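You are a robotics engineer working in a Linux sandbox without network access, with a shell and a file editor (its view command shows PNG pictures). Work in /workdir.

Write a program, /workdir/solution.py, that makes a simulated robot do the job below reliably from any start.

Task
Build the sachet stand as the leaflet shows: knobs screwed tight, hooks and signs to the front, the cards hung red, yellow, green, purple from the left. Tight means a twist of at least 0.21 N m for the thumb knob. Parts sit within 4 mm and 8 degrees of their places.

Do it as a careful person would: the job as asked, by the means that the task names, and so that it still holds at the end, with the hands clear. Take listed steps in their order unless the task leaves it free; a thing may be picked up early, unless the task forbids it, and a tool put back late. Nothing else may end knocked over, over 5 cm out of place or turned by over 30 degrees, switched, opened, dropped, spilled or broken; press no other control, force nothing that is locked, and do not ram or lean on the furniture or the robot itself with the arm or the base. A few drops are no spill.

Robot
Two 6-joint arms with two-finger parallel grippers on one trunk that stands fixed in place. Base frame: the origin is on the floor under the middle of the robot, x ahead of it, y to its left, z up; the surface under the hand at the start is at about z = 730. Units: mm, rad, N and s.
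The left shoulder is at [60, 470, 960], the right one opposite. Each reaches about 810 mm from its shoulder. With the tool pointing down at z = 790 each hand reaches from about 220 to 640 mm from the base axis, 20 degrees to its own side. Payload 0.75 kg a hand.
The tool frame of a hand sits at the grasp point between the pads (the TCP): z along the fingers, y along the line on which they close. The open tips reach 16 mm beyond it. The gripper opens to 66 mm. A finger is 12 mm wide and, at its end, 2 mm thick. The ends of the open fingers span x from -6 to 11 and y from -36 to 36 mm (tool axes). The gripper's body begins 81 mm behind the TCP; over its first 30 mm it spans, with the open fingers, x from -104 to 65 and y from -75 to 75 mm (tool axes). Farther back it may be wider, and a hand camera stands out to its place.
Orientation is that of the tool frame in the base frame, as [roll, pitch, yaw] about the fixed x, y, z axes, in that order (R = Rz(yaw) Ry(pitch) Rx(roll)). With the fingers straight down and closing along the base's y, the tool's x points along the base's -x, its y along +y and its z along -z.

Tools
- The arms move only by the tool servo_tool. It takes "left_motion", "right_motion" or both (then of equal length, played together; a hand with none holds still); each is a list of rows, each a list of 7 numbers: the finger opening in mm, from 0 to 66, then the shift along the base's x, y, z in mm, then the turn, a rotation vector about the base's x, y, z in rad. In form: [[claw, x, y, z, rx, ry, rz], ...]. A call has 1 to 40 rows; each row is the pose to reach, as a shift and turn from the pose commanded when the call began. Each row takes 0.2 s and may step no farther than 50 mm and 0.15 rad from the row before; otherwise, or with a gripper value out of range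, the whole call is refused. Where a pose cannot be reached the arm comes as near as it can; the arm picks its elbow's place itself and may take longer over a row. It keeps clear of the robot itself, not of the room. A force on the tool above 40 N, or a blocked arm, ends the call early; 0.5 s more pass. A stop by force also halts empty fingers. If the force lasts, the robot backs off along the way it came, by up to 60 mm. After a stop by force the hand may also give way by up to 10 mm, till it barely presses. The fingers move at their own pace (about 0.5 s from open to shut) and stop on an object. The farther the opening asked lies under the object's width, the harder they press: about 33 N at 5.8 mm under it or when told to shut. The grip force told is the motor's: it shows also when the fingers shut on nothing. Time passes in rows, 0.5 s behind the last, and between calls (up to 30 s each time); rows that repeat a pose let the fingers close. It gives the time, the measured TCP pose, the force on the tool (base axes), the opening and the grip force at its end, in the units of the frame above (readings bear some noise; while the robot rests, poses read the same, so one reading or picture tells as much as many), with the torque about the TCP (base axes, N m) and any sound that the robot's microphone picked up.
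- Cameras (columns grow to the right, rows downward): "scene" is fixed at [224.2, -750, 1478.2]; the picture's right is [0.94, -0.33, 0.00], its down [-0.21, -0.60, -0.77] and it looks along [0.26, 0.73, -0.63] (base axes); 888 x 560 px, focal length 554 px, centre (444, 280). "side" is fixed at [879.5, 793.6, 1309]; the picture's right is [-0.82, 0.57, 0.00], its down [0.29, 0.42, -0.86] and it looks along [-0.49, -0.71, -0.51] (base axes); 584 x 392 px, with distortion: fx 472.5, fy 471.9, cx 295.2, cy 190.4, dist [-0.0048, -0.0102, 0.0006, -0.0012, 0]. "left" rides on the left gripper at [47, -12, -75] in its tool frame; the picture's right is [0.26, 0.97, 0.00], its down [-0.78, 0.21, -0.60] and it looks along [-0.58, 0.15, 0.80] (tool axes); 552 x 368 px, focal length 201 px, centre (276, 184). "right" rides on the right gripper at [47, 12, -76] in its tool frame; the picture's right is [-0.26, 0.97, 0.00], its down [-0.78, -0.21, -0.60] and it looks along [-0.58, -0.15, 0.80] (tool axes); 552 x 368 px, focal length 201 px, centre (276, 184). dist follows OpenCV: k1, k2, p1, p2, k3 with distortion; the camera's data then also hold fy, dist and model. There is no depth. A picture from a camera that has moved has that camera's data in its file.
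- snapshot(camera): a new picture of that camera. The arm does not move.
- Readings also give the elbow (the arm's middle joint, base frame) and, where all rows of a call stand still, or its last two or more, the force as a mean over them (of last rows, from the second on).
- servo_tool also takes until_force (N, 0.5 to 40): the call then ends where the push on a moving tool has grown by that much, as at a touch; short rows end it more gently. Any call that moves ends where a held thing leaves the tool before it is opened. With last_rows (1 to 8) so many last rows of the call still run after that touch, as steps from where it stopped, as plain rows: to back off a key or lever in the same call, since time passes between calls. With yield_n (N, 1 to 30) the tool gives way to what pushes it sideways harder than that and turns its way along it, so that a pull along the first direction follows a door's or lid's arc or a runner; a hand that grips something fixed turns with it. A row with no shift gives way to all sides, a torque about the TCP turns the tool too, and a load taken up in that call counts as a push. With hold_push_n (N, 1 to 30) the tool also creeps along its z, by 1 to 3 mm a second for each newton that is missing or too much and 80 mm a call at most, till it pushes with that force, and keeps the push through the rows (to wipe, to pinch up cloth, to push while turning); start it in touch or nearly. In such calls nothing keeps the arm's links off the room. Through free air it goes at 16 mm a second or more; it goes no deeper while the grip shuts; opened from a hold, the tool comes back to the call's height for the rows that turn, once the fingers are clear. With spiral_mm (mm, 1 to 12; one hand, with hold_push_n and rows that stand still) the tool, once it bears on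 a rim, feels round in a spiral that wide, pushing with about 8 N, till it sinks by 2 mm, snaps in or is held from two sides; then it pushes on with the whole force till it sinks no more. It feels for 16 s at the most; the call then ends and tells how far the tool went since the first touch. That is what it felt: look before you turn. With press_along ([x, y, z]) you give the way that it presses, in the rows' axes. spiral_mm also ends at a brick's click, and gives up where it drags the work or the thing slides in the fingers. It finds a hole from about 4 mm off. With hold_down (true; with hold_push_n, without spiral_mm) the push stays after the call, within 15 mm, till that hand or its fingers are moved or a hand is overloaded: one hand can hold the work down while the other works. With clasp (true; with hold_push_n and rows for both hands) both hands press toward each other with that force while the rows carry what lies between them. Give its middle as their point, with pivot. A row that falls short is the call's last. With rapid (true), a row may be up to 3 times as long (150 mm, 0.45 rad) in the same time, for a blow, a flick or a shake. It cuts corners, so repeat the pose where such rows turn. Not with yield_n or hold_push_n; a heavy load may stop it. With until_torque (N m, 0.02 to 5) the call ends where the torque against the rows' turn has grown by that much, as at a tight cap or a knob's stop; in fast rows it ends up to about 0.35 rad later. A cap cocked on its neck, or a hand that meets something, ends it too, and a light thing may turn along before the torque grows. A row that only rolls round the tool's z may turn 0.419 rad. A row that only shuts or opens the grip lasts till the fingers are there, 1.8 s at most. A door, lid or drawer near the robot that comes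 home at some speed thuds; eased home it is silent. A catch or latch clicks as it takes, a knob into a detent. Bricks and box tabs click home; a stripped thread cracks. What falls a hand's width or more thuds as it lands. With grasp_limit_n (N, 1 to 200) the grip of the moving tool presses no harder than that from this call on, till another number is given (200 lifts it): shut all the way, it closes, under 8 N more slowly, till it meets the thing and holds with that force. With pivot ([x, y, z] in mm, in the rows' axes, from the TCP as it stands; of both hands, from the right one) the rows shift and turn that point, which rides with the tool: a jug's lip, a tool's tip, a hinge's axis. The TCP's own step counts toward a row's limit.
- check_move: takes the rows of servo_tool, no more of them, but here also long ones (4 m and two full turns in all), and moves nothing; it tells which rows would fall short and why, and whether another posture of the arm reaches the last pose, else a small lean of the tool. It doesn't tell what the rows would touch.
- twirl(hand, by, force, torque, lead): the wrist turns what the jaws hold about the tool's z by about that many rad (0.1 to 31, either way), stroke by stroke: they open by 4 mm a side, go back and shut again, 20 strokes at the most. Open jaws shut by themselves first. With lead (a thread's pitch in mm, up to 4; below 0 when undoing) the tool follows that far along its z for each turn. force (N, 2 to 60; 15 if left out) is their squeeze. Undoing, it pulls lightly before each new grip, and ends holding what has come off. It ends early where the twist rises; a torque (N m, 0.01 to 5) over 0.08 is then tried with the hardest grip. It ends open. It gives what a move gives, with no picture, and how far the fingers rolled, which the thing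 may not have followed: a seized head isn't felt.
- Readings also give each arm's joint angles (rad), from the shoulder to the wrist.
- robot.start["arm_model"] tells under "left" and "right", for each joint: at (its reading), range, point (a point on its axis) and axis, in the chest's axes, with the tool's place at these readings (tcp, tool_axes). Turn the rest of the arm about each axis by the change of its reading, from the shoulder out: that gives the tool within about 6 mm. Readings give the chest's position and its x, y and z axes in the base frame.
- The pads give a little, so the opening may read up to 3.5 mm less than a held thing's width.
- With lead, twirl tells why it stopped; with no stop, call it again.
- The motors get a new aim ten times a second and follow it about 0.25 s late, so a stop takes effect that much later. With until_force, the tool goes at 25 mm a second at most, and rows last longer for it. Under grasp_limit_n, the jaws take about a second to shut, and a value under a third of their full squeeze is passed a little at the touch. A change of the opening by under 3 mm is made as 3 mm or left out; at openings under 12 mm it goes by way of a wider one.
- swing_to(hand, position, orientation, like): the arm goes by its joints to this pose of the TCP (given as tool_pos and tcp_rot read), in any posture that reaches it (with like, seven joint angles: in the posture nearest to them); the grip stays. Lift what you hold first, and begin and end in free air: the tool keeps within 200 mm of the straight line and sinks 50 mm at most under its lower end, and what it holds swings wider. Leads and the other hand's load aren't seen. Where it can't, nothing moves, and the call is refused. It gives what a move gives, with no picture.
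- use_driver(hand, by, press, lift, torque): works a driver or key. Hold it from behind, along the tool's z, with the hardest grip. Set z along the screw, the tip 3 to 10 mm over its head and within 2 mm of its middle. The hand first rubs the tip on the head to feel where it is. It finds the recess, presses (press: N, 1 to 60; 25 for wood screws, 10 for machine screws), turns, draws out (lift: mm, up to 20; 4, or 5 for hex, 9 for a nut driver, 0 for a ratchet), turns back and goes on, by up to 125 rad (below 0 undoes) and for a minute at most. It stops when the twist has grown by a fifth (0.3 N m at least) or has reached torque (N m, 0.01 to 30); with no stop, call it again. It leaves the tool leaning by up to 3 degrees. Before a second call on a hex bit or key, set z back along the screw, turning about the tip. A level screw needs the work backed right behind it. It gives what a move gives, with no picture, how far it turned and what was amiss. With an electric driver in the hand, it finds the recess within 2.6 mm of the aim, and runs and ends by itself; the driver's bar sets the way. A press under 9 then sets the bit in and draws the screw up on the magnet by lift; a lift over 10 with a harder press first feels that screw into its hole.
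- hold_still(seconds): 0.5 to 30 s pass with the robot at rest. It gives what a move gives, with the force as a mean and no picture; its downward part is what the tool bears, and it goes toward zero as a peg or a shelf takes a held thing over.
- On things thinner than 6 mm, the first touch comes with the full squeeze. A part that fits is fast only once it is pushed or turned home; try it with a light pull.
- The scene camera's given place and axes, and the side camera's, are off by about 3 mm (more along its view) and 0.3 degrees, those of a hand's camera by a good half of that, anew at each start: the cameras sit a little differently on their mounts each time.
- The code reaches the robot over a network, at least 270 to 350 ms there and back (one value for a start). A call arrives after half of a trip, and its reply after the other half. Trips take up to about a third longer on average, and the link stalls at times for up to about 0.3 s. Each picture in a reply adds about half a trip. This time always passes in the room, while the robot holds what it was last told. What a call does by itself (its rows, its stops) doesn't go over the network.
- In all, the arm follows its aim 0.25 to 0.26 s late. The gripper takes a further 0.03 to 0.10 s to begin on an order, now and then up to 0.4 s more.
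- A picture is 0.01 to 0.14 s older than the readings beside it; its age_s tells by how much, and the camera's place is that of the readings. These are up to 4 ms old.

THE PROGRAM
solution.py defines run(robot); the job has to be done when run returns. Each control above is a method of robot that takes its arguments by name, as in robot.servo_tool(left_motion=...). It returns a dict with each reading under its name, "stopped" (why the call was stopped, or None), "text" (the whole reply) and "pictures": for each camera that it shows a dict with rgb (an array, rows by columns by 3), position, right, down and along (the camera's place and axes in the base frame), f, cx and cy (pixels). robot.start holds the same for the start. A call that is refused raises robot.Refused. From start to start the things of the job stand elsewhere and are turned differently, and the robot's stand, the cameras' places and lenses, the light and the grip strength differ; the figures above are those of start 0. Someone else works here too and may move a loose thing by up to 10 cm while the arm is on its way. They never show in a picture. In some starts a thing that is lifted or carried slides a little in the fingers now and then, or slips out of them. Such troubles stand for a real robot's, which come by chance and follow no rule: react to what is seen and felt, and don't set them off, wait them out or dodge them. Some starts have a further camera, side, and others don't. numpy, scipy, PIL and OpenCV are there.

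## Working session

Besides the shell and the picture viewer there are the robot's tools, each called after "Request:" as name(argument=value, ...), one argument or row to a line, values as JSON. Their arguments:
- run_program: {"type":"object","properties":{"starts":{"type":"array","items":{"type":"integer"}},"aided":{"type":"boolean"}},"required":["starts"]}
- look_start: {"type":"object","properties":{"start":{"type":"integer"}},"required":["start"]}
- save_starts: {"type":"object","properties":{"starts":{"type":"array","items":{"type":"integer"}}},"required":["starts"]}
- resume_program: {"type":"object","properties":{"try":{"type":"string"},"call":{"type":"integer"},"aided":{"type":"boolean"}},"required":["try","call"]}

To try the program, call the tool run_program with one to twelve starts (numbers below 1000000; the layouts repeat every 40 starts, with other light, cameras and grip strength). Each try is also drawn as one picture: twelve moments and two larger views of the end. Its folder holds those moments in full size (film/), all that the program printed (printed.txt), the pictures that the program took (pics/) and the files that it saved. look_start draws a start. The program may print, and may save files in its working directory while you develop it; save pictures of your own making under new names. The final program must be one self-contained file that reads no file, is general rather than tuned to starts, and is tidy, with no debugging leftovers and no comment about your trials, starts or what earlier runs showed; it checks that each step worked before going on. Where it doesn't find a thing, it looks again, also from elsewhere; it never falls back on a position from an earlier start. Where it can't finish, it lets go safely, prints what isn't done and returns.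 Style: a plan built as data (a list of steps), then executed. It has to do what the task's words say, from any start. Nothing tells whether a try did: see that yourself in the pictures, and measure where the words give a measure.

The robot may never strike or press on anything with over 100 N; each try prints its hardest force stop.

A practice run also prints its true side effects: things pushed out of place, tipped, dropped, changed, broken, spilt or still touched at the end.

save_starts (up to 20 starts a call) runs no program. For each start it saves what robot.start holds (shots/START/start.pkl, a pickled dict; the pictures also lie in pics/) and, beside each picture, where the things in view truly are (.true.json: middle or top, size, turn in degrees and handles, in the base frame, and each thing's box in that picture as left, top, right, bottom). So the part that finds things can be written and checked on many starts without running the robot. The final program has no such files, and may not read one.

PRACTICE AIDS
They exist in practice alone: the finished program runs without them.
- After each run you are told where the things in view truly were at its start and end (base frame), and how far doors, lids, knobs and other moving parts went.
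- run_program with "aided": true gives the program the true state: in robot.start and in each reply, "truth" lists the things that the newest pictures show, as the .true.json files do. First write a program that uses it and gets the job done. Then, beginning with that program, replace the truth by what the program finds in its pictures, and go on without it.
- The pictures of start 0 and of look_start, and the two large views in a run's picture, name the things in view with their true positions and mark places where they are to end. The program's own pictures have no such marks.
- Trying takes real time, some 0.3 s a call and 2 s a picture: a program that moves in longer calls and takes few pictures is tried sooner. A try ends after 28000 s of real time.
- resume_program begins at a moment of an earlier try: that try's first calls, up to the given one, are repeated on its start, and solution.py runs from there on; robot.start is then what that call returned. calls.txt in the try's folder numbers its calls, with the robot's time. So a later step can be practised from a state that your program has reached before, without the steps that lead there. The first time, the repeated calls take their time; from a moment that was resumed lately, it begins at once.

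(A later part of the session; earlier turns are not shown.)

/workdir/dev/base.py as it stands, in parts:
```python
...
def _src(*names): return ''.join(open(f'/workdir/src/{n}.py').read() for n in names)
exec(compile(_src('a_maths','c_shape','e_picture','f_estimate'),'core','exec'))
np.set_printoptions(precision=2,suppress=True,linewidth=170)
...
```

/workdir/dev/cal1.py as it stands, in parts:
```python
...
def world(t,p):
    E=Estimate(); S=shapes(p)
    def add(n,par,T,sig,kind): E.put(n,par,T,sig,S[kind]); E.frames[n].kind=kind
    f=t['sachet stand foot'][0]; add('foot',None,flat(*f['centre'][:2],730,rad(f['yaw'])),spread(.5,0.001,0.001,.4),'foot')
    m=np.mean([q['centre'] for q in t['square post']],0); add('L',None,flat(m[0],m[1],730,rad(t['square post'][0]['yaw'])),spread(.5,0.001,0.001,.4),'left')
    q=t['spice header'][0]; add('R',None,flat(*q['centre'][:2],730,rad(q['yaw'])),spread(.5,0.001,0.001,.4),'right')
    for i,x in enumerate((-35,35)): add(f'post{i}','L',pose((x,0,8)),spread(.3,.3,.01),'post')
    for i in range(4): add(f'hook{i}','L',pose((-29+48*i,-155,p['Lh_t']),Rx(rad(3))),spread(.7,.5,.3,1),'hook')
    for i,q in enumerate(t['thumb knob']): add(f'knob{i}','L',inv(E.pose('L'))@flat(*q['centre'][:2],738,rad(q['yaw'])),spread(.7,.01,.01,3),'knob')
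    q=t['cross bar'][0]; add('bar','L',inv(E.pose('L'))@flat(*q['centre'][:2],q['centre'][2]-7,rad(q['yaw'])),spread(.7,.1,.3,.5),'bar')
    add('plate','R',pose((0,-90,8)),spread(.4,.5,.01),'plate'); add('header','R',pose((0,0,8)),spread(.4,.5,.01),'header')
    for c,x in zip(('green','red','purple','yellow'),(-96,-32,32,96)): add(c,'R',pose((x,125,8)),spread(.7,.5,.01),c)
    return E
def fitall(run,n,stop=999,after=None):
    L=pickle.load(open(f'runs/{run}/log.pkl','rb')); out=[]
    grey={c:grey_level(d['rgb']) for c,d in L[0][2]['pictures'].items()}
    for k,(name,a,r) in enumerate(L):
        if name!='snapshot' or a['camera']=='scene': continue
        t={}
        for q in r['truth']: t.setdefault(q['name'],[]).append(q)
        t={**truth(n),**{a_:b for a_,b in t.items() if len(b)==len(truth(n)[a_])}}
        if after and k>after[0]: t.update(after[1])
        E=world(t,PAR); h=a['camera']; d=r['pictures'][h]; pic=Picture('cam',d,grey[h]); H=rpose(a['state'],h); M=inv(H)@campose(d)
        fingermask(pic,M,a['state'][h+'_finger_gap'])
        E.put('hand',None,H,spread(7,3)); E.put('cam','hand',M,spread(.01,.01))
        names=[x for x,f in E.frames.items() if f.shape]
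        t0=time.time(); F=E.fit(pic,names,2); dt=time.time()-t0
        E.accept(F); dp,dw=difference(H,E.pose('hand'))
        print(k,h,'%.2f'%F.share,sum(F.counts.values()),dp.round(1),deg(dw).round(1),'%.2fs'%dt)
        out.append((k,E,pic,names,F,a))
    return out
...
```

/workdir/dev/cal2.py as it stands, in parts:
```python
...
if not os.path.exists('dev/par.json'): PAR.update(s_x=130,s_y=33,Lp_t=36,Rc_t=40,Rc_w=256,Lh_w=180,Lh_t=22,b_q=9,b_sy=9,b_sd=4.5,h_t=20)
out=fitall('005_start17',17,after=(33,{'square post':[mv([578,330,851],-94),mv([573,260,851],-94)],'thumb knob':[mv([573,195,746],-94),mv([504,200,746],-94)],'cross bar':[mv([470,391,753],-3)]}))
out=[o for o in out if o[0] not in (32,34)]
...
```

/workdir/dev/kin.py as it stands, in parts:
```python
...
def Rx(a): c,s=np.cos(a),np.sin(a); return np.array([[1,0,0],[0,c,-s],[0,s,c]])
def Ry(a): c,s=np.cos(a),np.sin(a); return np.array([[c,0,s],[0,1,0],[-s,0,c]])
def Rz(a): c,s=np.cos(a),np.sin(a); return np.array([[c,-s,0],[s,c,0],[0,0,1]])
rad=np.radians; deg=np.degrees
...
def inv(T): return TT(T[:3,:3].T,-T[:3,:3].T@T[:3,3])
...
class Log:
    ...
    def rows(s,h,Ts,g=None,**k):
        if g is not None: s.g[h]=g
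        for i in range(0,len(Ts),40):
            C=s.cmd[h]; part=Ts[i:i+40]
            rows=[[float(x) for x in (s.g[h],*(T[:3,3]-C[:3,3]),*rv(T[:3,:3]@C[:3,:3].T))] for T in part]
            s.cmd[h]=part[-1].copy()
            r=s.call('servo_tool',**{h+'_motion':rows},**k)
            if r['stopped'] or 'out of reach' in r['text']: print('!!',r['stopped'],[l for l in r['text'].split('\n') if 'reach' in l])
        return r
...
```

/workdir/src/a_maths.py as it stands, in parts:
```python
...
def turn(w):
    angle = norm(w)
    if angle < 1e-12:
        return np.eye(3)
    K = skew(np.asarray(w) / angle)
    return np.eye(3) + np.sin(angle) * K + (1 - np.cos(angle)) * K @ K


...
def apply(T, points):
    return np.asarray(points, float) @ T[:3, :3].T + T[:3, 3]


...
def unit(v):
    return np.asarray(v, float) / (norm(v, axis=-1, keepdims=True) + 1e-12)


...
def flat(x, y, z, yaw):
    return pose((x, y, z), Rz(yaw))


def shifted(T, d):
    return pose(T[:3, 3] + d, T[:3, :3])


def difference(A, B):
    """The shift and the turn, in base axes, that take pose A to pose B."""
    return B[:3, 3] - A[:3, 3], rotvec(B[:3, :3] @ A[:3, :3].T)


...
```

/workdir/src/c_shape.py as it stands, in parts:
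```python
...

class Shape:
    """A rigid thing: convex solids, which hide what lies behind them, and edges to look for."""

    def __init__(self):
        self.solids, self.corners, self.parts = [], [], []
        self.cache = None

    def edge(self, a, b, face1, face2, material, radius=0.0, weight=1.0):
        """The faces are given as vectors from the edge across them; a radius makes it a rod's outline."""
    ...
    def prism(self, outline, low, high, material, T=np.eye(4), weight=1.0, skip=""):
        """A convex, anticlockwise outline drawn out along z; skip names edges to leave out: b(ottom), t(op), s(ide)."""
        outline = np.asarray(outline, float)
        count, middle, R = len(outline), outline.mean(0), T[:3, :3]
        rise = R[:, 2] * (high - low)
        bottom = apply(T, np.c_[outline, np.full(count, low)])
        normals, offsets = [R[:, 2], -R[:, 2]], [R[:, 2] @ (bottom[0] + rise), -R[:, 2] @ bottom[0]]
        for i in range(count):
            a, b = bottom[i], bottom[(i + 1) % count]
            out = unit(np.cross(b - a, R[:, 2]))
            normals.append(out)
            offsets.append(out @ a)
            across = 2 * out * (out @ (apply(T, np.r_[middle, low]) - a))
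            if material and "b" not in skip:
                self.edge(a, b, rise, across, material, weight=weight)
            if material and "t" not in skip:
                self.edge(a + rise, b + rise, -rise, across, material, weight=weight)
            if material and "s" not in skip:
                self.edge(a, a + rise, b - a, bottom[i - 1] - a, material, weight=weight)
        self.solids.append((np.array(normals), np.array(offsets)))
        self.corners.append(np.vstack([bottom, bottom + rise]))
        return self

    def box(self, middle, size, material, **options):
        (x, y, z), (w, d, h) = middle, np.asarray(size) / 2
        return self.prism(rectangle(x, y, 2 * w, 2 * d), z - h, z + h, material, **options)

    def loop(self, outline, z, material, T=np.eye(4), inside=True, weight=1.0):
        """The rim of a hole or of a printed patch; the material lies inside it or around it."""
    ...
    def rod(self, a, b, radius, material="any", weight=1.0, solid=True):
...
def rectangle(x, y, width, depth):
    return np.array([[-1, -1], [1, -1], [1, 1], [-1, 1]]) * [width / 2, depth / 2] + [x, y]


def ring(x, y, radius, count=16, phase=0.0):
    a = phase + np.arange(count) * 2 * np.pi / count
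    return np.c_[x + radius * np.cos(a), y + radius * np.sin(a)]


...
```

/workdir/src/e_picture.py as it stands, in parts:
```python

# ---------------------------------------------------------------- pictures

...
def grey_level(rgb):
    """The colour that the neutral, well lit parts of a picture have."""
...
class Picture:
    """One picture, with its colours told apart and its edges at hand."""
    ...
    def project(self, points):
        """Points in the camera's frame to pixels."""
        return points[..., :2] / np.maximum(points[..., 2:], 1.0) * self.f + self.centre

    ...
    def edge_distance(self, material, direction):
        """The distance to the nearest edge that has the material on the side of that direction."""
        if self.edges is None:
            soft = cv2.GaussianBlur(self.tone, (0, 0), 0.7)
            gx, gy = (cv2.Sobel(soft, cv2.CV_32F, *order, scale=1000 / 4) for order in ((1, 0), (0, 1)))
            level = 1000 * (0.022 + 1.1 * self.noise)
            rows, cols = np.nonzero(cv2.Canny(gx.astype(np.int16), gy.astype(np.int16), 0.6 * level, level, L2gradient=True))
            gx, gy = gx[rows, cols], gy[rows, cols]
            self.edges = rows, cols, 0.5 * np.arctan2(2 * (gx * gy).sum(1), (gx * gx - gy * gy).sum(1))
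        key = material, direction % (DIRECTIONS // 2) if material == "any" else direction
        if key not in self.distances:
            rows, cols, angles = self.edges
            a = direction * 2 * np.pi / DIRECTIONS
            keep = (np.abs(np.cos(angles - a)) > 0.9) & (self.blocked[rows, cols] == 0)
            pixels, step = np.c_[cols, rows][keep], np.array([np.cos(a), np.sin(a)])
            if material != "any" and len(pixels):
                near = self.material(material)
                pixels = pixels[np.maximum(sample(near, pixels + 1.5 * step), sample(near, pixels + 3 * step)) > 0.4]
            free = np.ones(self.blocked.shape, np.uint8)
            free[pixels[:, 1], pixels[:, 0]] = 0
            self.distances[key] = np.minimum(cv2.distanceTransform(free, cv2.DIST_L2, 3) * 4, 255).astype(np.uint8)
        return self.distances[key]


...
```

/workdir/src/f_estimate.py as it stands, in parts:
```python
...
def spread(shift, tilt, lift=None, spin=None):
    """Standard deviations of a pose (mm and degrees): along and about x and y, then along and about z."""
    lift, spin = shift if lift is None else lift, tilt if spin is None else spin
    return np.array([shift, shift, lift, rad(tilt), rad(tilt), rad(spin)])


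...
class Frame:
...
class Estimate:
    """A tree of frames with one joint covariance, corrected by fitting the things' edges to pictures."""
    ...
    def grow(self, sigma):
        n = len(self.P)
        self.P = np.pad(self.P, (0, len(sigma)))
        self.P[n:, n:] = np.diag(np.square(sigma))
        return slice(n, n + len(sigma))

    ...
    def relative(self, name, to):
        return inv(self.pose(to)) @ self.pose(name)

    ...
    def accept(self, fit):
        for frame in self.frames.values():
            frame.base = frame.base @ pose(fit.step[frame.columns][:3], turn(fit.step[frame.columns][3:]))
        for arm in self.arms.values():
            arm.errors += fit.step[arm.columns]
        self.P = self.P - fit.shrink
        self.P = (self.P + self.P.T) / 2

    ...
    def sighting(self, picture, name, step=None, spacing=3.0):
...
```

View /workdir/v/a.png

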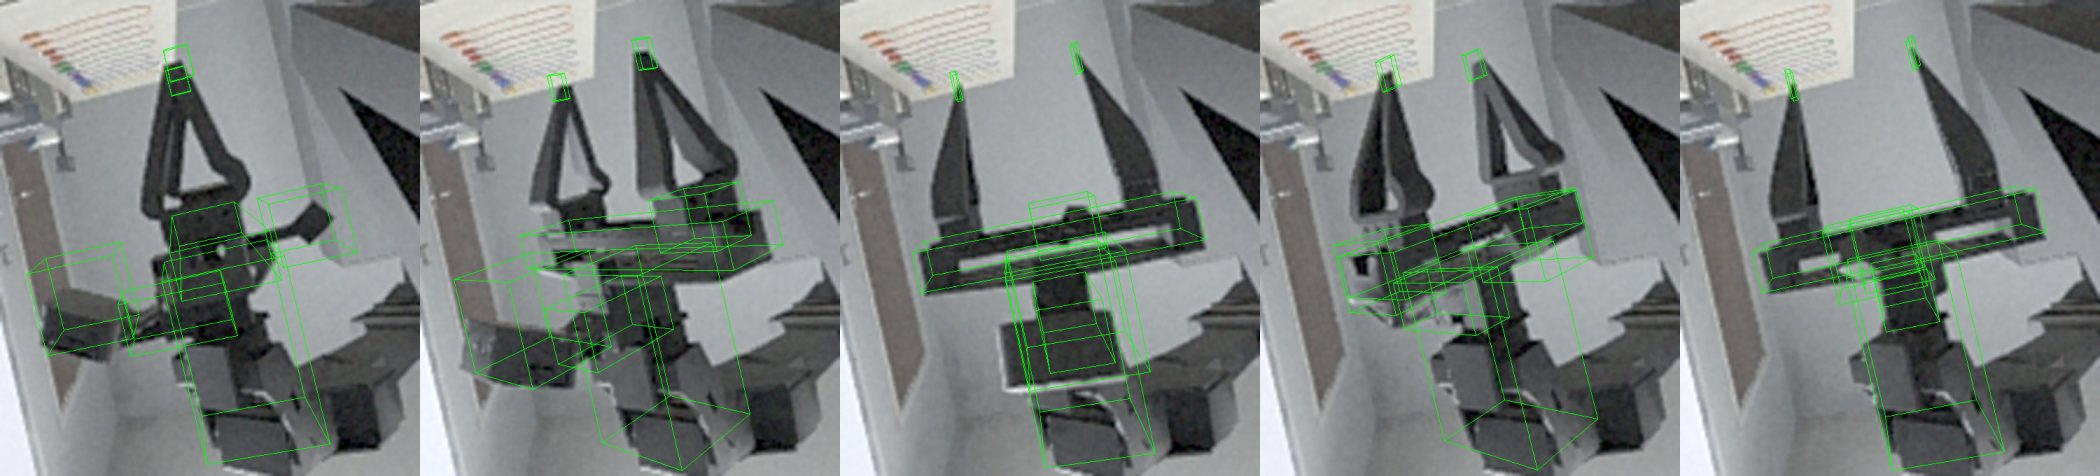

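```bash
cd /workdir; cat > src/b_kinematics.py <<'E'


# ---------------------------------------------------------------- the arms' build

SIDE = {"left": -1, "right": 1}
LOWEST = np.array([-3.054, -1.815, 0.25, -3.054, 0.15, -3.054])
HIGHEST = np.array([3.054, 1.222, 3.107, 3.054, 2.199, 3.054])
UPPER_ARM, FOREARM, HAND = np.array([59.55, 0, 300]), 300.0, 199.7
DOWN = np.diag([-1.0, 1, -1])


def shoulder(hand):
    return np.array([60, -470.0 * SIDE[hand], 960])


def links(hand, q):
    """The poses of the upper arm, the forearm and the tool, then a point on each joint's axis and that axis."""
    s, base = SIDE[hand], shoulder(hand)
    waist = Rz(s * q[0])
    upper = waist @ Ry(q[1])
    elbow = base + upper @ UPPER_ARM
    fore = upper @ Ry(q[2])
    wrist = elbow + FOREARM * fore[:, 2]
    rolled = fore @ Rz(s * q[3])
    bent = rolled @ Ry(q[4])
    tool = pose(wrist + HAND * bent[:, 2], bent @ Rz(s * q[5]))
    axes = np.array([s * Z, waist[:, 1], waist[:, 1], s * fore[:, 2], rolled[:, 1], s * bent[:, 2]])
    return pose(base, upper), pose(elbow, fore), tool, np.array([base, base, elbow, wrist, wrist, wrist]), axes


def forward(hand, q):
    return links(hand, q)[2]


def jacobian(hand, q, point):
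    """How each joint shifts a point (base frame) that rides on the tool, and how it turns the tool."""
    pivots, axes = links(hand, q)[3:]
    return np.vstack([np.cross(axes, point - pivots).T, axes.T])


def inverse(hand, T):
    """The joint angles for a tool pose, elbow up; the arm is left straight where the pose lies too far."""
    s, w = SIDE[hand], T[:3, 3] - HAND * T[:3, 2] - shoulder(hand)
    upper, kink = norm(UPPER_ARM), np.arctan2(UPPER_ARM[0], UPPER_ARM[2])
    cosine = (w @ w - upper ** 2 - FOREARM ** 2) / (2 * upper * FOREARM)
    fold = np.arccos(max(cosine, -1)) if cosine < 1 else 1 - cosine
    q1, q3 = np.arctan2(w[1], w[0]), fold + kink
    q2 = np.arctan2(np.hypot(w[0], w[1]), w[2]) - np.arctan2(FOREARM * np.sin(fold), upper + FOREARM * np.cos(fold)) - kink
    M = (Rz(q1) @ Ry(q2 + q3)).T @ T[:3, :3]
    return np.array([s * q1, q2, q3, s * np.arctan2(M[1, 2], M[0, 2]), np.arccos(np.clip(M[2, 2], -1, 1)),
                     s * np.arctan2(M[2, 1], -M[2, 0])])


def joint_room(q):
    """How far the nearest joint is from its limit."""
    return min((q - LOWEST).min(), (HIGHEST - q).min())


def gravity_load(hand, q):
    """The arm's own weight on each joint, as a share of the most that it can be."""
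    _, _, tool, pivots, axes = links(hand, q)
    middles = np.array([(pivots[1] + pivots[2]) / 2, (pivots[2] + pivots[3]) / 2, (pivots[3] + tool[:3, 3]) / 2])
    borne = np.array([[0, 0, 0], [1, 1, 1], [0, 1, 1], [0, 0, 1], [0, 0, 1], [0, 0, 0]])
    levers = borne @ middles - borne.sum(1)[:, None] * pivots
    return (levers[:, 0] * axes[:, 1] - levers[:, 1] * axes[:, 0]) / [1, 1300, 550, 100, 100, 1]


def leaning(point, toward=0.0, tilt=0.0, roll=0.0):
    """A tool pose whose fingers lean from straight down toward an azimuth, rolled about their own axis."""
    return pose(point, Rz(toward) @ Ry(-tilt) @ DOWN @ Rz(roll))
E
python3 - <<'E'
import re
p='/workdir/src/c_shape.py'; s=open(p).read()
s=s.replace("""        self.solids, self.corners, self.parts = [], [], []
""","""        self.solids, self.boxes, self.parts = [], np.zeros((0, 5, 3)), []
""")
s=s.replace("""        self.corners.append(np.vstack([bottom, bottom + rise]))
""","""        extent = np.c_[np.c_[outline.min(0), outline.max(0)].T, [low, high]].T
        self.boxes = np.concatenate([self.boxes, placed(T, boxes_from([extent]))])
""")
s=s.replace('''class Shape:''','''def boxes_from(extents):
    """Boxes from their ranges along x, y and z. A box is five rows: its middle, its three axes and its half sizes."""
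    extents = np.asarray(extents, float)
    axes = np.tile(np.eye(3), (len(extents), 1, 1))
    return np.concatenate([extents.mean(2)[:, None], axes, np.abs(np.diff(extents)).transpose(0, 2, 1) / 2], 1)


def placed(T, boxes):
    return np.concatenate([apply(T, boxes[:, :1]), boxes[:, 1:4] @ T[:3, :3].T, boxes[:, 4:]], 1)


def corners(boxes):
    signs = np.array([[x, y, z] for x in (-1, 1) for y in (-1, 1) for z in (-1, 1)])
    return boxes[:, :1] + (signs * boxes[:, 4:]) @ boxes[:, 1:4]


def separation(ours, theirs, enough=40.0):
    """For each of our boxes, about how far it is from the nearest of theirs; below zero where they overlap."""
    spans = [(np.abs(b[:, 1:4]) * b[:, 4, :, None]).sum(1) for b in (ours, theirs)]
    apart = (np.abs(ours[:, None, 0] - theirs[None, :, 0]) - spans[0][:, None] - spans[1][None]).max(2)
    i, j = np.nonzero(apart < enough)
    a, b = ours[i], theirs[j]
    crossed = np.cross(a[:, 1:4, None], b[:, None, 1:4]).reshape(-1, 9, 3)
    lengths = norm(crossed, axis=2, keepdims=True)
    axes = np.concatenate([a[:, 1:4], b[:, 1:4], crossed / np.maximum(lengths, 1e-6)], 1).transpose(0, 2, 1)
    gaps = np.abs((a[:, :1] - b[:, :1]) @ axes) - a[:, 4:] @ np.abs(a[:, 1:4] @ axes) - b[:, 4:] @ np.abs(b[:, 1:4] @ axes)
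    gaps[:, 0, 6:][lengths[..., 0] < 1e-3] = -np.inf
    out = np.full(len(ours), enough)
    np.minimum.at(out, i, gaps[:, 0].max(1))
    return out


class Shape:''',1)
open(p,'w').write(s)
p='/workdir/src/e_picture.py'; s=open(p).read()
s=s.replace("np.minimum(cv2.distanceTransform(free, cv2.DIST_L2, 3) * 4, 255).astype(np.uint8)","(np.minimum(cv2.distanceTransform(free, cv2.DIST_L2, 3), 63) * 4).astype(np.uint8)")
open(p,'w').write(s)
E
cat > src/d_parts.py <<'E'


# ---------------------------------------------------------------- the things of the job; each one's front faces its own -y

UPRIGHT = pose(R=Rx(np.pi / 2))
SOCKETS = [(-135, 30), (135, 30)]
PLATE_TOP, SOCKET_TOP, HOLDER_TOP, HOLDER_Y = 6.0, 50.0, 18.5, -47.0
POST_LENGTH, STUD_TOP, BAR_THICKNESS = 200.0, 226.0, 14.0
HOOK_HOLES, HOOK_Y, SLOT_Y = (-93, -31, 31, 93), -7.0, 10.0
WIRE = np.array([[0, -7, 10], [0, -54, 10.3], [0, -68.5, 15.5]])
CARD_HOLE = np.array([[-8, 122], [8, 122], [8, 132.3], [0, 140.6], [-8, 132.3]])
COLOURS = ("red", "yellow", "green", "purple")


def foot_shape():
    shape = Shape().box((0, 0, PLATE_TOP / 2), (304, 124, PLATE_TOP), "blue")
    for x, y in SOCKETS:
        shape.prism(rectangle(x, y, 31, 31), PLATE_TOP, SOCKET_TOP, "blue", skip="b", weight=0.5)
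        shape.loop(rectangle(x, y, 21, 21), SOCKET_TOP, "any", inside=False, weight=0.5)
    shape.prism(rectangle(0, HOLDER_Y, 89, 18), PLATE_TOP, HOLDER_TOP, "dark")
    return shape.loop(rectangle(0, HOLDER_Y, 71, 5), HOLDER_TOP, "dark", weight=0.4)


def bar_shape():
    shape = Shape().box((0, 0, BAR_THICKNESS / 2), (298, 34, BAR_THICKNESS), "any")
    for x, _ in SOCKETS:
        shape.loop(ring(x, 0, 4.6), BAR_THICKNESS, "white", inside=False)
    for x in HOOK_HOLES:
        shape.loop(rectangle(x, HOOK_Y, 8.3, 8.3), BAR_THICKNESS, "white", inside=False)
    shape.loop(rectangle(0, SLOT_Y, 150.8, 4.6), BAR_THICKNESS, "white", inside=False)
    return shape.loop(rectangle(0, 7, 220, 6), 17, "red", UPRIGHT)


def post_shape():
    shape = Shape().box((0, 0, POST_LENGTH / 2), (20, 20, POST_LENGTH), "any")
    return shape.rod((0, 0, POST_LENGTH), (0, 0, STUD_TOP), 4).loop(ring(0, 0, 3.8, 10), STUD_TOP, "any")


def hook_shape():
    shape = Shape().box((0, 0, 9), (14, 14, 18), "dark").box((0, 0, -6), (7, 7, 12), "any", weight=0.5)
    shape.rod(WIRE[0], WIRE[1], 2).rod(WIRE[1], WIRE[2], 2)
    return shape.edge(WIRE[2] - 1.5 * X, WIRE[2] + 1.5 * X, 9 * Y, 9 * Y, "any")


def knob_shape():
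    shape = Shape().prism(ring(0, 0, 15, 8, np.pi / 8), 4.5, 16, "dark").prism(ring(0, 0, 8, 8), 0, 4.5, None)
    return shape.loop(ring(0, 0, 7), 16, "red")


def card_shape(colour):
    shape = Shape().box((0, 0, 75), (42, 1.5, 150), colour)
    return shape.loop(CARD_HOLE, 0, colour, UPRIGHT, inside=False)


def sign_shape(width, height):
    return Shape().box((0, 0, height / 2), (width, 4, height), "any")


def tray_shape(middle, racks):
    shape = Shape().box((*middle, 4), (260, 300, 8), "wood")
    for x, y, width, depth, top in racks:
        shape.prism(rectangle(x, y, width, depth), 8, top, "wood", skip="b", weight=0.35)
    return shape


SHAPES = {
    "foot": foot_shape(), "bar": bar_shape(), "plate": sign_shape(70, 52), "header": sign_shape(150, 62),
    "left tray": tray_shape((15, -110), [(0, 0, 108.5, 38, 43), (44, -155, 174, 26, 22)]),
    "right tray": tray_shape((0, 20), [(0, 125, 253, 27, 38), (0, 0, 169, 22, 22), (0, -90, 88.5, 22, 22)]),
    **{f"post {i}": post_shape() for i in (1, 2)}, **{f"knob {i}": knob_shape() for i in (1, 2)},
    **{f"hook {i}": hook_shape() for i in (1, 2, 3, 4)}, **{f"{c} card": card_shape(c) for c in COLOURS}}


# ---------------------------------------------------------------- the room that an arm takes

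FINGER = [((-3, 9), (0, 3), (2, 16)), ((-9, 12), (0, 8), (-16, 2)), ((-16, 17), (1, 15), (-36, -16)),
          ((-23, 31), (3, 24), (-62, -36)), ((-22, 22), (3, 25), (-80, -62))]
FINGER_OUTLINES = [
    [(-3, 0, 16), (10, 0, 16), (-3, 3, 16), (10, 3, 16), (-24, 4, -56), (-24, 22, -56), (19, 4, -40), (20, 20, -40),
     (21, 24, -62), (21, 4, -62)],
    [(x, y, z) for x, z in [(18, -40), (27, -46), (31, -52), (31.5, -57), (28, -61), (20, -62)] for y in (4, 23)],
    [(x, y, z) for x in (-22, 21.5) for y in (4, 25) for z in (-58, -78)]]
GRIPPER_BODY = boxes_from([((-22, 22), (-75, 75), (-102, -80)), ((20, 66), (-25, 25), (-102, -73)),
                           ((-105, -20), (-24, 24), (-138, -98)), ((-45, 38), (-32, 32), (-225, -102))])
UPPER_ARM_BOXES = boxes_from([((-30, 30), (-40, 40), (0, 300)), ((-30, 90), (-40, 40), (270, 335))])
FOREARM_BOXES = boxes_from([((-30, 30), (-35, 35), (0, 300))])


def gripper_boxes(gap):
    fingers = [(x, [s * (gap / 2 + v) for v in y], z) for s in (-1, 1) for x, y, z in FINGER]
    return np.concatenate([boxes_from(fingers), GRIPPER_BODY])
E
cat > src/g_arm.py <<'E'


# ---------------------------------------------------------------- one arm: its errors and its friction

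OFFSET_DOUBT = rad([1.3, 1.3, 1.6, 3, 3, 3])
FLEX_DOUBT = rad([0, 1.0, 1.0, 0.8, 0.8, 0])
WANDER = rad([0.22, 0.22, 0.28, 0.5, 0.5, 0.5])
USUAL_PLAY = rad([0.2, 1.2, 0.4, 0.2, 0.2, 0.15])
SLIP = rad(0.17)


def read_pose(reading, hand):
    return pose(reading[hand + "_tool_pos"], Rotation.from_euler("xyz", reading[hand + "_tcp_rot"]).as_matrix())


def camera_pose(data):
    return pose(data["position"], Rotation.from_matrix(np.c_[data["right"], data["down"], data["along"]]).as_matrix())


class Arm:
    """The readings q are off from the true joint angles by errors that the pictures bring to light.

    A moving joint comes to rest short of its command by a centre value, plus or minus its play; both are learnt.
    """

    def __init__(self, hand, estimate, start):
        self.hand, self.tool, self.estimate = hand, hand + " tool", estimate
        self.columns = estimate.grow(np.r_[OFFSET_DOUBT, FLEX_DOUBT, WANDER, 1.5, 1.5, 1.5])
        self.errors = np.zeros(21)
        estimate.arms[self.tool] = self
        self.q, self.load = None, None
        self.read(start)
        self.command, self.in_step = read_pose(start, hand), False
        self.opening, self.held = self.gap, None
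        self.friction = np.c_[np.zeros(6), USUAL_PLAY]
        self.friction_doubt = np.array([np.diag([rad(0.6), 0.5 * p]) ** 2 for p in USUAL_PLAY])
        self.given_mount = inv(self.command) @ camera_pose(start["pictures"][hand])

    def read(self, reading):
        angles = np.array(reading[self.hand + "_joint angles"])[[0, 1, 3, 4, 5, 6]]
        other = inverse(self.hand, read_pose(reading, self.hand))
        self.note(angles + (other - angles) / 2 * (np.abs(other - angles).max() < 0.01))
        self.gap, self.squeeze = reading[self.hand + "_finger_gap"], reading[self.hand + "_grasp_force"]
        self.force = np.array(reading[self.hand + "_wrist_force"])

    def note(self, q):
        """Takes a new reading; the farther the joints went, the less is known of their passing errors."""
        if self.q is not None:
            way = np.abs(q - self.q)
            keep = np.exp(-(way.sum() / 6 + way) / 1.2 - 0.04 * np.minimum(way / rad(0.5), 1) - 0.002)
            rows, P = slice(self.columns.start + 12, self.columns.start + 18), self.estimate.P
            P[rows] *= keep[:, None]
            P[:, rows] *= keep
            P[rows, rows] += np.diag(WANDER ** 2 * (1 - keep ** 2))
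            self.errors[12:18] *= keep
        self.q, self.load = q, gravity_load(self.hand, q)

    def deviation(self, load, errors):
        return errors[:6] + errors[6:12] * load + errors[12:18]

    def true_pose(self, step=None):
        errors = self.errors if step is None else self.errors + step[self.columns]
        return shifted(forward(self.hand, self.q + self.deviation(self.load, errors)), errors[18:])

    def twists(self):
        J = jacobian(self.hand, self.q + self.deviation(self.load, self.errors), -self.errors[18:])
        return np.hstack([J, J * self.load, J, np.eye(6)[:, :3]])

    def solve(self, T):
        """The readings at which the tool truly has this pose."""
        q = inverse(self.hand, shifted(T, -self.errors[18:]))
        return q - self.deviation(gravity_load(self.hand, q), self.errors)

    def pose_at(self, q):
        return shifted(forward(self.hand, q + self.deviation(gravity_load(self.hand, q), self.errors)), self.errors[18:])

    def boxes(self, q, gap):
        """The room that the arm truly takes at these readings; the gripper's boxes come first."""
        upper, fore, tool = links(self.hand, q + self.deviation(self.load, self.errors))[:3]
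        parts = [placed(tool, gripper_boxes(gap)), placed(fore, FOREARM_BOXES), placed(upper, UPPER_ARM_BOXES)]
        if self.held:
            parts.append(placed(tool @ self.estimate.relative(self.held, self.tool), SHAPES[self.held].boxes))
        return placed(pose(self.errors[18:]), np.concatenate(parts))

    def commands(self, path):
        """Joint commands under which the readings follow a path, and the way each joint was going at its end."""
        path, ways, way = np.array(path), [], np.zeros(6)
        steps = np.diff(path, axis=0, prepend=[self.q])
        moving = np.abs(steps).sum(0) > 0.6 * SLIP
        for step in steps:
            way = np.where(moving & (np.abs(step) > 1e-5), np.sign(step), way)
            ways.append(way)
        return path + self.friction[:, 0] + np.array(ways) * self.friction[:, 1], way

    def learn(self, before, command, way):
        """Corrects the friction figures by where a free move came to rest."""
        travel = self.q - before
        for j in range(6):
            drift = np.abs(travel).sum() * np.array([rad(0.5), 0.12 * self.friction[j, 1]])
            C = self.friction_doubt[j] + np.diag(np.minimum(drift, rad(0.7)) ** 2 + rad(0.02) ** 2)
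            a = np.array([1, way[j]])
            misfit = command[j] - self.q[j] - a @ self.friction[j]
            if way[j] and (abs(travel[j]) > SLIP or misfit * way[j] > 0):
                gain = C @ a / (a @ C @ a + SLIP ** 2)
                self.friction[j] += gain * np.clip(misfit, -rad(2), rad(2))
                C = C - np.outer(gain, a @ C)
            self.friction_doubt[j] = C
        self.friction[:, 1] = np.clip(self.friction[:, 1], 0.2 * USUAL_PLAY, 3 * USUAL_PLAY)

    def fewest_joints(self, T, point, tolerance):
        """Readings that bring the tool near a close pose. Each joint that moves slips a little, so few are moved.

        The tolerance is a matrix that scales the misfit of the point and of the turn to one.
        """
        now = self.true_pose()
        wanted = tolerance @ np.r_[apply(T, point) - apply(now, point), difference(now, T)[1]]
        J = tolerance @ jacobian(self.hand, self.q, apply(forward(self.hand, self.q), point))
        best, least = np.zeros(6), wanted @ wanted
        for code in range(1, 64):
            chosen = np.array([code >> j & 1 for j in range(6)], bool)
            step = np.zeros(6)
            step[chosen] = np.linalg.solve(J[:, chosen].T @ J[:, chosen] + 1e-3 * np.eye(chosen.sum()), J[:, chosen].T @ wanted)
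            cost = np.sum((wanted - J @ step) ** 2) + SLIP ** 2 * np.sum(J[:, chosen] ** 2)
            if cost < least and np.abs(step[chosen]).min() > 0.8 * SLIP:
                best, least = step, cost
        return self.q + best, float(np.sqrt(wanted @ wanted))
E
cat > src/h_cell.py <<'E'


# ---------------------------------------------------------------- moving and looking

class Trouble(Exception):
    """A step did not go as it should."""


def tolerance(across, along, tilt, spin=None, axis=Z):
    """A matrix that scales a misfit to one: mm across and along an axis, degrees away from it and about it."""
    lengthwise = np.outer(unit(axis), unit(axis))
    crosswise, out = np.eye(3) - lengthwise, np.zeros((6, 6))
    out[:3, :3] = crosswise / across + lengthwise / along
    out[3:, 3:] = crosswise / rad(tilt) + lengthwise / rad(tilt if spin is None else spin)
    return out


def between(A, B, share, point=(0, 0, 0)):
    """A pose on the way from A to B, along which a point that rides with them goes straight."""
    R = turn(share * difference(A, B)[1]) @ A[:3, :3]
    return pose((1 - share) * apply(A, point) + share * apply(B, point) - R @ np.asarray(point, float), R)


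class Cell:
    """The robot, and the estimate of it and of the things around it."""

    def __init__(self, robot):
        self.robot, self.estimate = robot, Estimate()
        self.arms = {hand: Arm(hand, self.estimate, robot.start) for hand in HANDS}
        self.grey, self.fixed = {}, boxes_from([((150, 1200), (-1500, 1500), (TABLE - 60, TABLE))])
        self.random = np.random.default_rng(1)
        for camera, data in robot.start["pictures"].items():
            self.grey[camera] = grey_level(data["rgb"])
            if camera in HANDS:
                self.estimate.put(camera, self.arms[camera].tool, self.arms[camera].given_mount, spread(1.2, 0.2, 1.8))
            else:
                self.estimate.put(camera, None, camera_pose(data), spread(2.5, 0.25, 4.5))

    def pose(self, name):
        return self.estimate.pose(name)

    def things(self):
        return [name for name, frame in self.estimate.frames.items() if frame.shape and frame.shown]

    # ------------------------------------------------------------ commands

    def call(self, control, **arguments):
        reply = getattr(self.robot, control)(**arguments)
        for arm in self.arms.values():
            arm.read(reply)
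        return reply

    def send(self, hand, commands, **options):
        """Plays joint commands, one a row; steps that are too long for a row are divided. Tells why it stopped early."""
        arm, poses = self.arms[hand], []
        for q in commands:
            last, T = poses[-1] if poses else arm.command, forward(hand, q)
            shift, swing = difference(last, T)
            count = int(max(norm(shift) / 48, norm(swing) / 0.145)) + 1
            poses += [between(last, T, (i + 1) / count) for i in range(count)]
        for first in range(0, len(poses), 40):
            part = poses[first:first + 40]
            rows = [[float(v) for v in np.r_[(arm.opening, *difference(arm.command, T))]] for T in part]
            reply = self.call("servo_tool", **{hand + "_motion": rows}, **options)
            arm.command = part[-1]
            if reply["stopped"]:
                self.lose_step(hand)
                return reply["stopped"]
        return None

    def lose_step(self, hand):
        """After a call that moved the command by itself, takes it to lie where the arm rests."""
        arm = self.arms[hand]
        arm.command, arm.in_step = forward(hand, arm.q + arm.friction[:, 0]), False
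        arm.friction_doubt[:, 0, 0] += rad(1.0) ** 2

    def regain_step(self, hand):
        """Sets the command anew as a whole pose. The hand must be in free air."""
        arm = self.arms[hand]
        T = forward(hand, arm.q)
        try:
            self.call("swing_to", hand=hand, position=T[:3, 3].tolist(), like=np.insert(arm.q, 2, 0).tolist(),
                      orientation=Rotation.from_matrix(T[:3, :3]).as_euler("xyz").tolist())
        except self.robot.Refused:
            return
        arm.command, arm.in_step, arm.friction[:, 0] = T, True, 0
        arm.friction_doubt[:, 0, 0] += rad(0.6) ** 2

    def follow(self, hand, path, free=True):
        """Moves the readings along a path, then eases the command so that the joints do not creep."""
        arm = self.arms[hand]
        before, (commands, way) = arm.q, arm.commands(path)
        eased = commands[-1] - way * arm.friction[:, 1]
        stopped = self.send(hand, [*commands, commands[-1], commands[-1], eased])
        if stopped:
            raise Trouble(f"the {hand} arm was stopped: {stopped}")
        if free:
            arm.learn(before, commands[-1], way)

    def rest(self, hand, rows=1, **options):
        """Commands the arm to where it is, so that it presses on nothing; the fingers go to their opening."""
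        arm = self.arms[hand]
        return self.send(hand, [arm.q + arm.friction[:, 0]] * rows, **options)

    def fingers(self, hand, opening, **options):
        arm = self.arms[hand]
        arm.opening = opening
        self.call("servo_tool", **{hand + "_motion": [[float(opening), 0, 0, 0, 0, 0, 0]] * 2}, **options)
        return arm.gap

    def line(self, hand, T, pace=12.0, point=(0, 0, 0)):
        """Readings along the straight way to a true pose, pace mm apart."""
        arm = self.arms[hand]
        now = arm.true_pose()
        count = int(max(norm(apply(T, point) - apply(now, point)) / pace, norm(difference(now, T)[1]) / (0.006 * pace))) + 1
        path = [arm.solve(between(now, T, (i + 1) / count, point)) for i in range(count)]
        if min(map(joint_room, path)) < -0.02 or np.abs(np.diff([arm.q, *path], axis=0)).max() > 0.6:
            raise Trouble(f"the {hand} arm cannot go straight there")
        return path

    def slide(self, hand, T, pace=12.0, point=(0, 0, 0), free=True):
        self.follow(hand, self.line(hand, T, pace, point), free)

    def settle(self, hand, T, within, point=(0, 0, 0), tries=5):
        """Nudges the tool toward a close pose until its misfit is within the tolerance; gives the misfit that is left."""
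        arm = self.arms[hand]
        for attempt in range(tries + 1):
            q, misfit = arm.fewest_joints(T, point, within)
            if misfit < 1 or attempt == tries or np.array_equal(q, arm.q):
                return misfit
            count = int(np.abs(q - arm.q).max() / rad(2.5)) + 1
            self.follow(hand, np.linspace(arm.q, q, count + 1)[1:])

    # ------------------------------------------------------------ keeping clear

    def obstacles(self, hand, ignore=()):
        other = self.arms[OTHER[hand]]
        skip = {*ignore, self.arms[hand].held, other.held}
        parts = [placed(self.pose(n), SHAPES[n].boxes) for n in self.things() if n not in skip]
        return np.concatenate([self.fixed, *parts, *([] if other.hand in skip else [other.boxes(other.q, other.gap)])])

    def clearance(self, hand, path, obstacles, gap=None):
        """The least distance from the obstacles at each point of a path."""
        arm = self.arms[hand]
        boxes = np.concatenate([arm.boxes(q, arm.gap if gap is None else gap) for q in path])
        return separation(boxes, obstacles).reshape(len(path), -1).min(1)

    def joint_line(self, hand, a, b, pace):
        sweep = np.abs(b - a) @ [600, 600, 450, 200, 200, 120]
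        return np.linspace(a, b, int(sweep / pace) + 2)

    def route(self, hand, goal, margin=22.0):
        """Corners of a way in joint space that keeps its distance, less so near ends that lie closer than that."""
        arm, obstacles = self.arms[hand], self.obstacles(hand)
        ends = np.array([arm.q, goal])
        tips, room = np.array([arm.pose_at(q)[:3, 3] for q in ends]), self.clearance(hand, ends, obstacles)

        def clear(a, b):
            path = self.joint_line(hand, a, b, 25)
            away = norm(np.array([forward(hand, q)[:3, 3] for q in path])[:, None] - tips, axis=2)
            needed = np.minimum((room - 2 + 0.2 * np.maximum(away - 15, 0)).min(1), margin)
            return bool(np.all(self.clearance(hand, path, obstacles) >= needed))

        def exits(q):
            T, out = arm.pose_at(q), [q]
            inward = unit((shoulder(hand) - T[:3, 3]) * [1, 1, 0])
            for size in (50, 110, 200, 300):
                for way in (Z, -T[:3, 2], unit(Z + inward), inward, *unit(self.random.normal(size=(2, 3)) + Z + inward)):
                    via = arm.solve(shifted(T, size * way))
                    if joint_room(via) > 0.02 and np.abs(via - q).max() < 2 and clear(q, via):
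                        out.append(via)
            return out

        if clear(*ends):
            return [goal]
        pairs = [(a, b) for a in exits(arm.q) for b in exits(goal)]
        pairs.sort(key=lambda p: sum(len(self.joint_line(hand, *leg, 10)) for leg in zip((arm.q, *p), (*p, goal))))
        for a, b in pairs[1:120]:
            if clear(a, b):
                return [a, b, goal]
        raise Trouble(f"no clear way for the {hand} arm")

    def travel(self, hand, T, pace=40.0):
        """Takes the tool to a true pose by a clear way."""
        arm = self.arms[hand]
        goal = arm.solve(T)
        if joint_room(goal) < 0:
            raise Trouble(f"the {hand} arm does not reach there")
        if not arm.in_step and self.clearance(hand, [arm.q], self.obstacles(hand))[0] > 20:
            self.regain_step(hand)
        path = [arm.q]
        for corner in self.route(hand, goal):
            a, b = path[-1], corner
            if np.abs(b - a).max() > 1e-6:
                dense = np.array([forward(hand, q) for q in np.linspace(a, b, 9)])
                steps = np.array([list(map(norm, difference(A, B))) for A, B in zip(dense, dense[1:])]).sum(0)
                count = int(1.25 * max(steps[0] / pace, steps[1] / (0.0033 * pace))) + 1
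                share = np.linspace(0, 1, count + 1)[1:]
                path += list(a + np.outer(share - 0.12 * np.sin(2 * np.pi * share), b - a))
        self.follow(hand, path[1:] or [goal])

    # ------------------------------------------------------------ pictures

    def snap(self, camera):
        data = self.robot.snapshot(camera=camera)["pictures"][camera]
        if camera in HANDS:
            arm = self.arms[camera]
            q = inverse(camera, camera_pose(data) @ inv(arm.given_mount))
            if np.abs(q - arm.q).max() < 0.03:
                arm.note((q + arm.q) / 2)
        return self.picture(camera, data)

    def picture(self, camera, data):
        """Wraps a camera's data, with the arms blocked out."""
        picture, eye = Picture(camera, data, self.grey[camera]), inv(self.pose(camera))
        for hand, arm in self.arms.items():
            if hand == camera:
                hulls = [apply(arm.true_pose(), (np.array(h) + [0, arm.gap / 2, 0]) * [1, s, 1]) for h in FINGER_OUTLINES for s in (-1, 1)]
            else:
                boxes = arm.boxes(arm.q, arm.gap)[:len(gripper_boxes(0)) + 3]
                boxes[:, 4] += 2
                hulls = corners(boxes)
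            for hull in hulls:
                points = apply(eye, hull)
                if hand == camera or points[:, 2].min() > 10:
                    pixels = np.clip(picture.project(points), -9e3, 9e3).astype(np.int32)
                    cv2.fillConvexPoly(picture.blocked, cv2.convexHull(pixels), 1)
        picture.blocked = cv2.dilate(picture.blocked, np.ones((7, 7), np.uint8))
        return picture

    def look(self, camera, names, picture=None, least=0.45):
        """Fits the named things to a picture; those that it bears out correct the estimate. Gives the fit."""
        picture = picture or self.snap(camera)
        first = fit = self.estimate.fit(picture, names)
        for _ in range(2):
            good = [n for n in fit.counts if fit.counts[n] >= 5 and fit.support[n] >= least]
            if len(good) == sum(count >= 5 for count in fit.counts.values()) or not good:
                break
            fit = self.estimate.fit(picture, good)
        if good:
            self.estimate.accept(fit)
        return Fit(fit.step, fit.shrink, fit.surprise, {**first.support, **fit.support}, {**first.counts, **fit.counts})
E
cat > build.py <<'E'
"""python3 build.py            -> final solution.py
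   python3 build.py dev/x.py   -> solution.py with the dev hooks and that experiment appended"""
import sys,glob
src=''.join(open(f).read() for f in sorted(glob.glob('/workdir/src/[a-z]_*.py')))
if len(sys.argv)>1: src+='\n\n'+open('/workdir/dev/hooks.py').read()+''.join('\n\n'+open(f).read() for f in sys.argv[1:] if f!='-')
compile(src,'solution.py','exec'); open('/workdir/solution.py','w').write(src); print(len(src.split('\n')),'lines')
E
cat > dev/hooks.py <<'E'
# ======== dev hooks
import pickle,time,os,json,sys
np.set_printoptions(precision=2,suppress=True,linewidth=200)
CALLS=[0]; T0=time.time(); LOG=[]; CLOCK=[0]; TRUTH={}; SAVE=[True]
class Spy:
    def __init__(s,r): s._r=r; s.start=r.start; s.Refused=r.Refused; s._truth(r.start)
    def _truth(s,r):
        t2={}
        for t in r.get('truth') or []: t2.setdefault(t['name'],[]).append(t)
        TRUTH.update(t2)
    def __getattr__(s,n):
        def f(**k):
            CALLS[0]+=1; r=getattr(s._r,n)(**k); CLOCK[0]=r.get('clock',CLOCK[0]); s._truth(r)
            odd=[l for l in r['text'].split('\n') if not l.startswith(('left_','right_','clock','chest','taken','picture','truth')) and l.strip()]
            if n!='snapshot' and (r['stopped'] or odd): say('  <%s> %s | %s'%(n,r['stopped'],' / '.join(odd)[:400]))
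            return r
        return f
def say(*a): print('[%d %.0f]'%(CALLS[0],CLOCK[0]),*a,flush=True)
def overlay(E,pic,names,step=None,k=2,gain=1.3):
    im=np.clip(255*(pic.rgb[:,:,::-1]/255.)**(1/gain),0,255).astype('uint8'); im=cv2.resize(im,None,fx=k,fy=k,interpolation=cv2.INTER_CUBIC)
    eye=inv(E.pose(pic.name,step))
    for n in names:
        s=E.sighting(pic,n,step)
        for (u,v),o in zip(pic.project(apply(eye@E.pose(n,step),s.points)),s.outline):
            cv2.circle(im,(int(round(((u+.5)*k-.5)*16)),int(round(((v+.5)*k-.5)*16))),int(8*min(k,1.6)),(0,255,0) if o else (0,255,255),-1,cv2.LINE_AA,4)
    return im
def dump(cell,name,**extra):
    robot,cell.robot=cell.robot,None
    shapes={n:f.shape for n,f in cell.estimate.frames.items()}
    for f in cell.estimate.frames.values(): f.shape=bool(f.shape)
    frames=cell.estimate.frames; cell.estimate.frames={n:dict(f.__dict__) for n,f in frames.items()}
    d=dict(cell={k:v for k,v in cell.__dict__.items() if k not in('arms','estimate')},P=cell.estimate.P,frames=cell.estimate.frames,arms={h:{k:v for k,v in a.__dict__.items() if k!='estimate'} for h,a in cell.arms.items()},calls=CALLS[0],**extra)
    pickle.dump(d,open(name,'wb'))
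    cell.estimate.frames=frames; cell.robot=robot
    for n,f in frames.items(): f.shape=shapes[n]
def load(name,robot=None,cls=None):
    d=pickle.load(open(name,'rb')); cls=cls or globals().get('Job',Cell); c=cls.__new__(cls); c.__dict__.update(d['cell']); c.robot=robot; E=c.estimate=Estimate(); E.P=d['P']
    E.frames={n:Frame(**{**f,'shape':SHAPES[n] if f['shape'] else None}) for n,f in d['frames'].items()}; c.arms={}
    for h,v in d['arms'].items():
        a=c.arms[h]=Arm.__new__(Arm); a.__dict__.update(v); a.estimate=E; E.arms[a.tool]=a
    CALLS[0]=d['calls']; c.extra=d; return c
_look,_picture=Cell.look,Cell.picture
def picture_(s,camera,data):
    p=_picture(s,camera,data); p.data={k:v for k,v in data.items()}; p.call=CALLS[0]; return p
def look_(s,camera,names,picture=None,**k):
    picture=picture or s.snap(camera); t=time.process_time(); tag='%04d_%s'%(picture.call,camera)
    if SAVE[0]:
        os.makedirs('o',exist_ok=True)
        while os.path.exists(f'o/{tag}.jpg'): tag+='x'
        dump(s,f'o/{tag}.pkl',data={k:v for k,v in picture.data.items() if k!='rgb'},names=list(names),camera=camera,call=picture.call)
    fit=_look(s,camera,names,picture,**k)
    say('  look',camera,'z%.1f'%fit.surprise,' '.join('%s:%.2f/%d'%(n,fit.support[n],fit.counts[n]) for n in fit.counts if fit.counts[n]),'(%.1fs)'%(time.process_time()-t))
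    if SAVE[0]: cv2.imwrite(f'o/{tag}.jpg',overlay(s.estimate,picture,names),[1,88])
    return fit
Cell.look,Cell.picture=look_,picture_
def show(T): return '(%.1f %.1f %.1f | %.1f %.1f %.1f)'%(*T[:3,3],*Rotation.from_matrix(T[:3,:3]).as_euler('xyz',degrees=True))
def from_truth(cell):
    E=cell.estimate; T=TRUTH; put=lambda n,p,b,s: E.put(n,p,b,s,SHAPES[n])
    fl=lambda t,z=TABLE: flat(*t['centre'][:2],z,rad(t['yaw']))
    put('foot',None,fl(T['sachet stand foot'][0]),spread(1,.05,.1,.6))
    P=T['square post']; L=flat(*np.mean([p['centre'][:2] for p in P],0),TABLE,rad(P[0]['yaw']))
    put('left tray',None,L,spread(1,.05,.1,.6)); put('right tray',None,fl(T['spice header'][0]),spread(1,.05,.1,.6))
    for i,x in ((1,-35),(2,35)): put(f'post {i}','left tray',pose((x,0,8)),spread(.4,.5,.1,1))
    for i in range(4): put(f'hook {i+1}','left tray',pose((-30+48*i,-155,22),Rx(rad(3))),spread(.4,1.5,.4,2))
    for i,t in enumerate(T['thumb knob']): put(f'knob {i+1}','left tray',inv(L)@fl(t,TABLE+8),spread(1,.1,.1,2))
    t=T['cross bar'][0]; put('bar','left tray',inv(L)@fl(t,t['centre'][2]-7),spread(1,.5,.5,.6))
    put('plate','right tray',pose((0,-90,8)),spread(.4,1,.1,.5)); put('header','right tray',pose((0,0,8)),spread(.4,1,.1,.3))
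    for c,x in (('green',-96),('red',-32),('purple',32),('yellow',96)): put(c+' card','right tray',pose((x,125,8)),spread(.5,1,.1,1))
E
cat > dev/x1.py <<'E'
def run(robot):
    robot=Spy(robot); c=Cell(robot); from_truth(c); E=c.estimate
    for cam,d in robot.start['pictures'].items():
        c.look(cam,[n for n in c.things() if cam in HANDS or 'hook' not in n],c.picture(cam,d))
    h='left'; a=c.arms[h]; say(deg(a.errors[:18]))
    K=c.pose('knob 2')[:3,3]
    for p,az,tilt,roll in [((420,300,930),0,0,0),((400,280,860),-20,20,0),((430,130,880),-45,20,40),((400,280,830),0,0,-60)]:
        T=leaning(p,rad(az),rad(tilt),rad(roll)); c.travel(h,T); say('travel',difference(a.true_pose(),T)[0],deg(a.friction.T).ravel())
        c.look(h,c.things()); say(deg(a.errors[:18]),a.errors[18:])
        for k in range(3):
            m=c.settle(h,T,tolerance(.6,2,1.5)); say('settle %.2f'%m,difference(a.true_pose(),T)[0],deg(a.friction.T).ravel())
            c.look(h,c.things()); say('   seen',difference(a.true_pose(),T)[0])
            T=shifted(T,c.random.normal(size=3)*3)
    dump(c,'end.pkl')
E
python3 build.py dev/x1.py
```

```text
1238 lines
```

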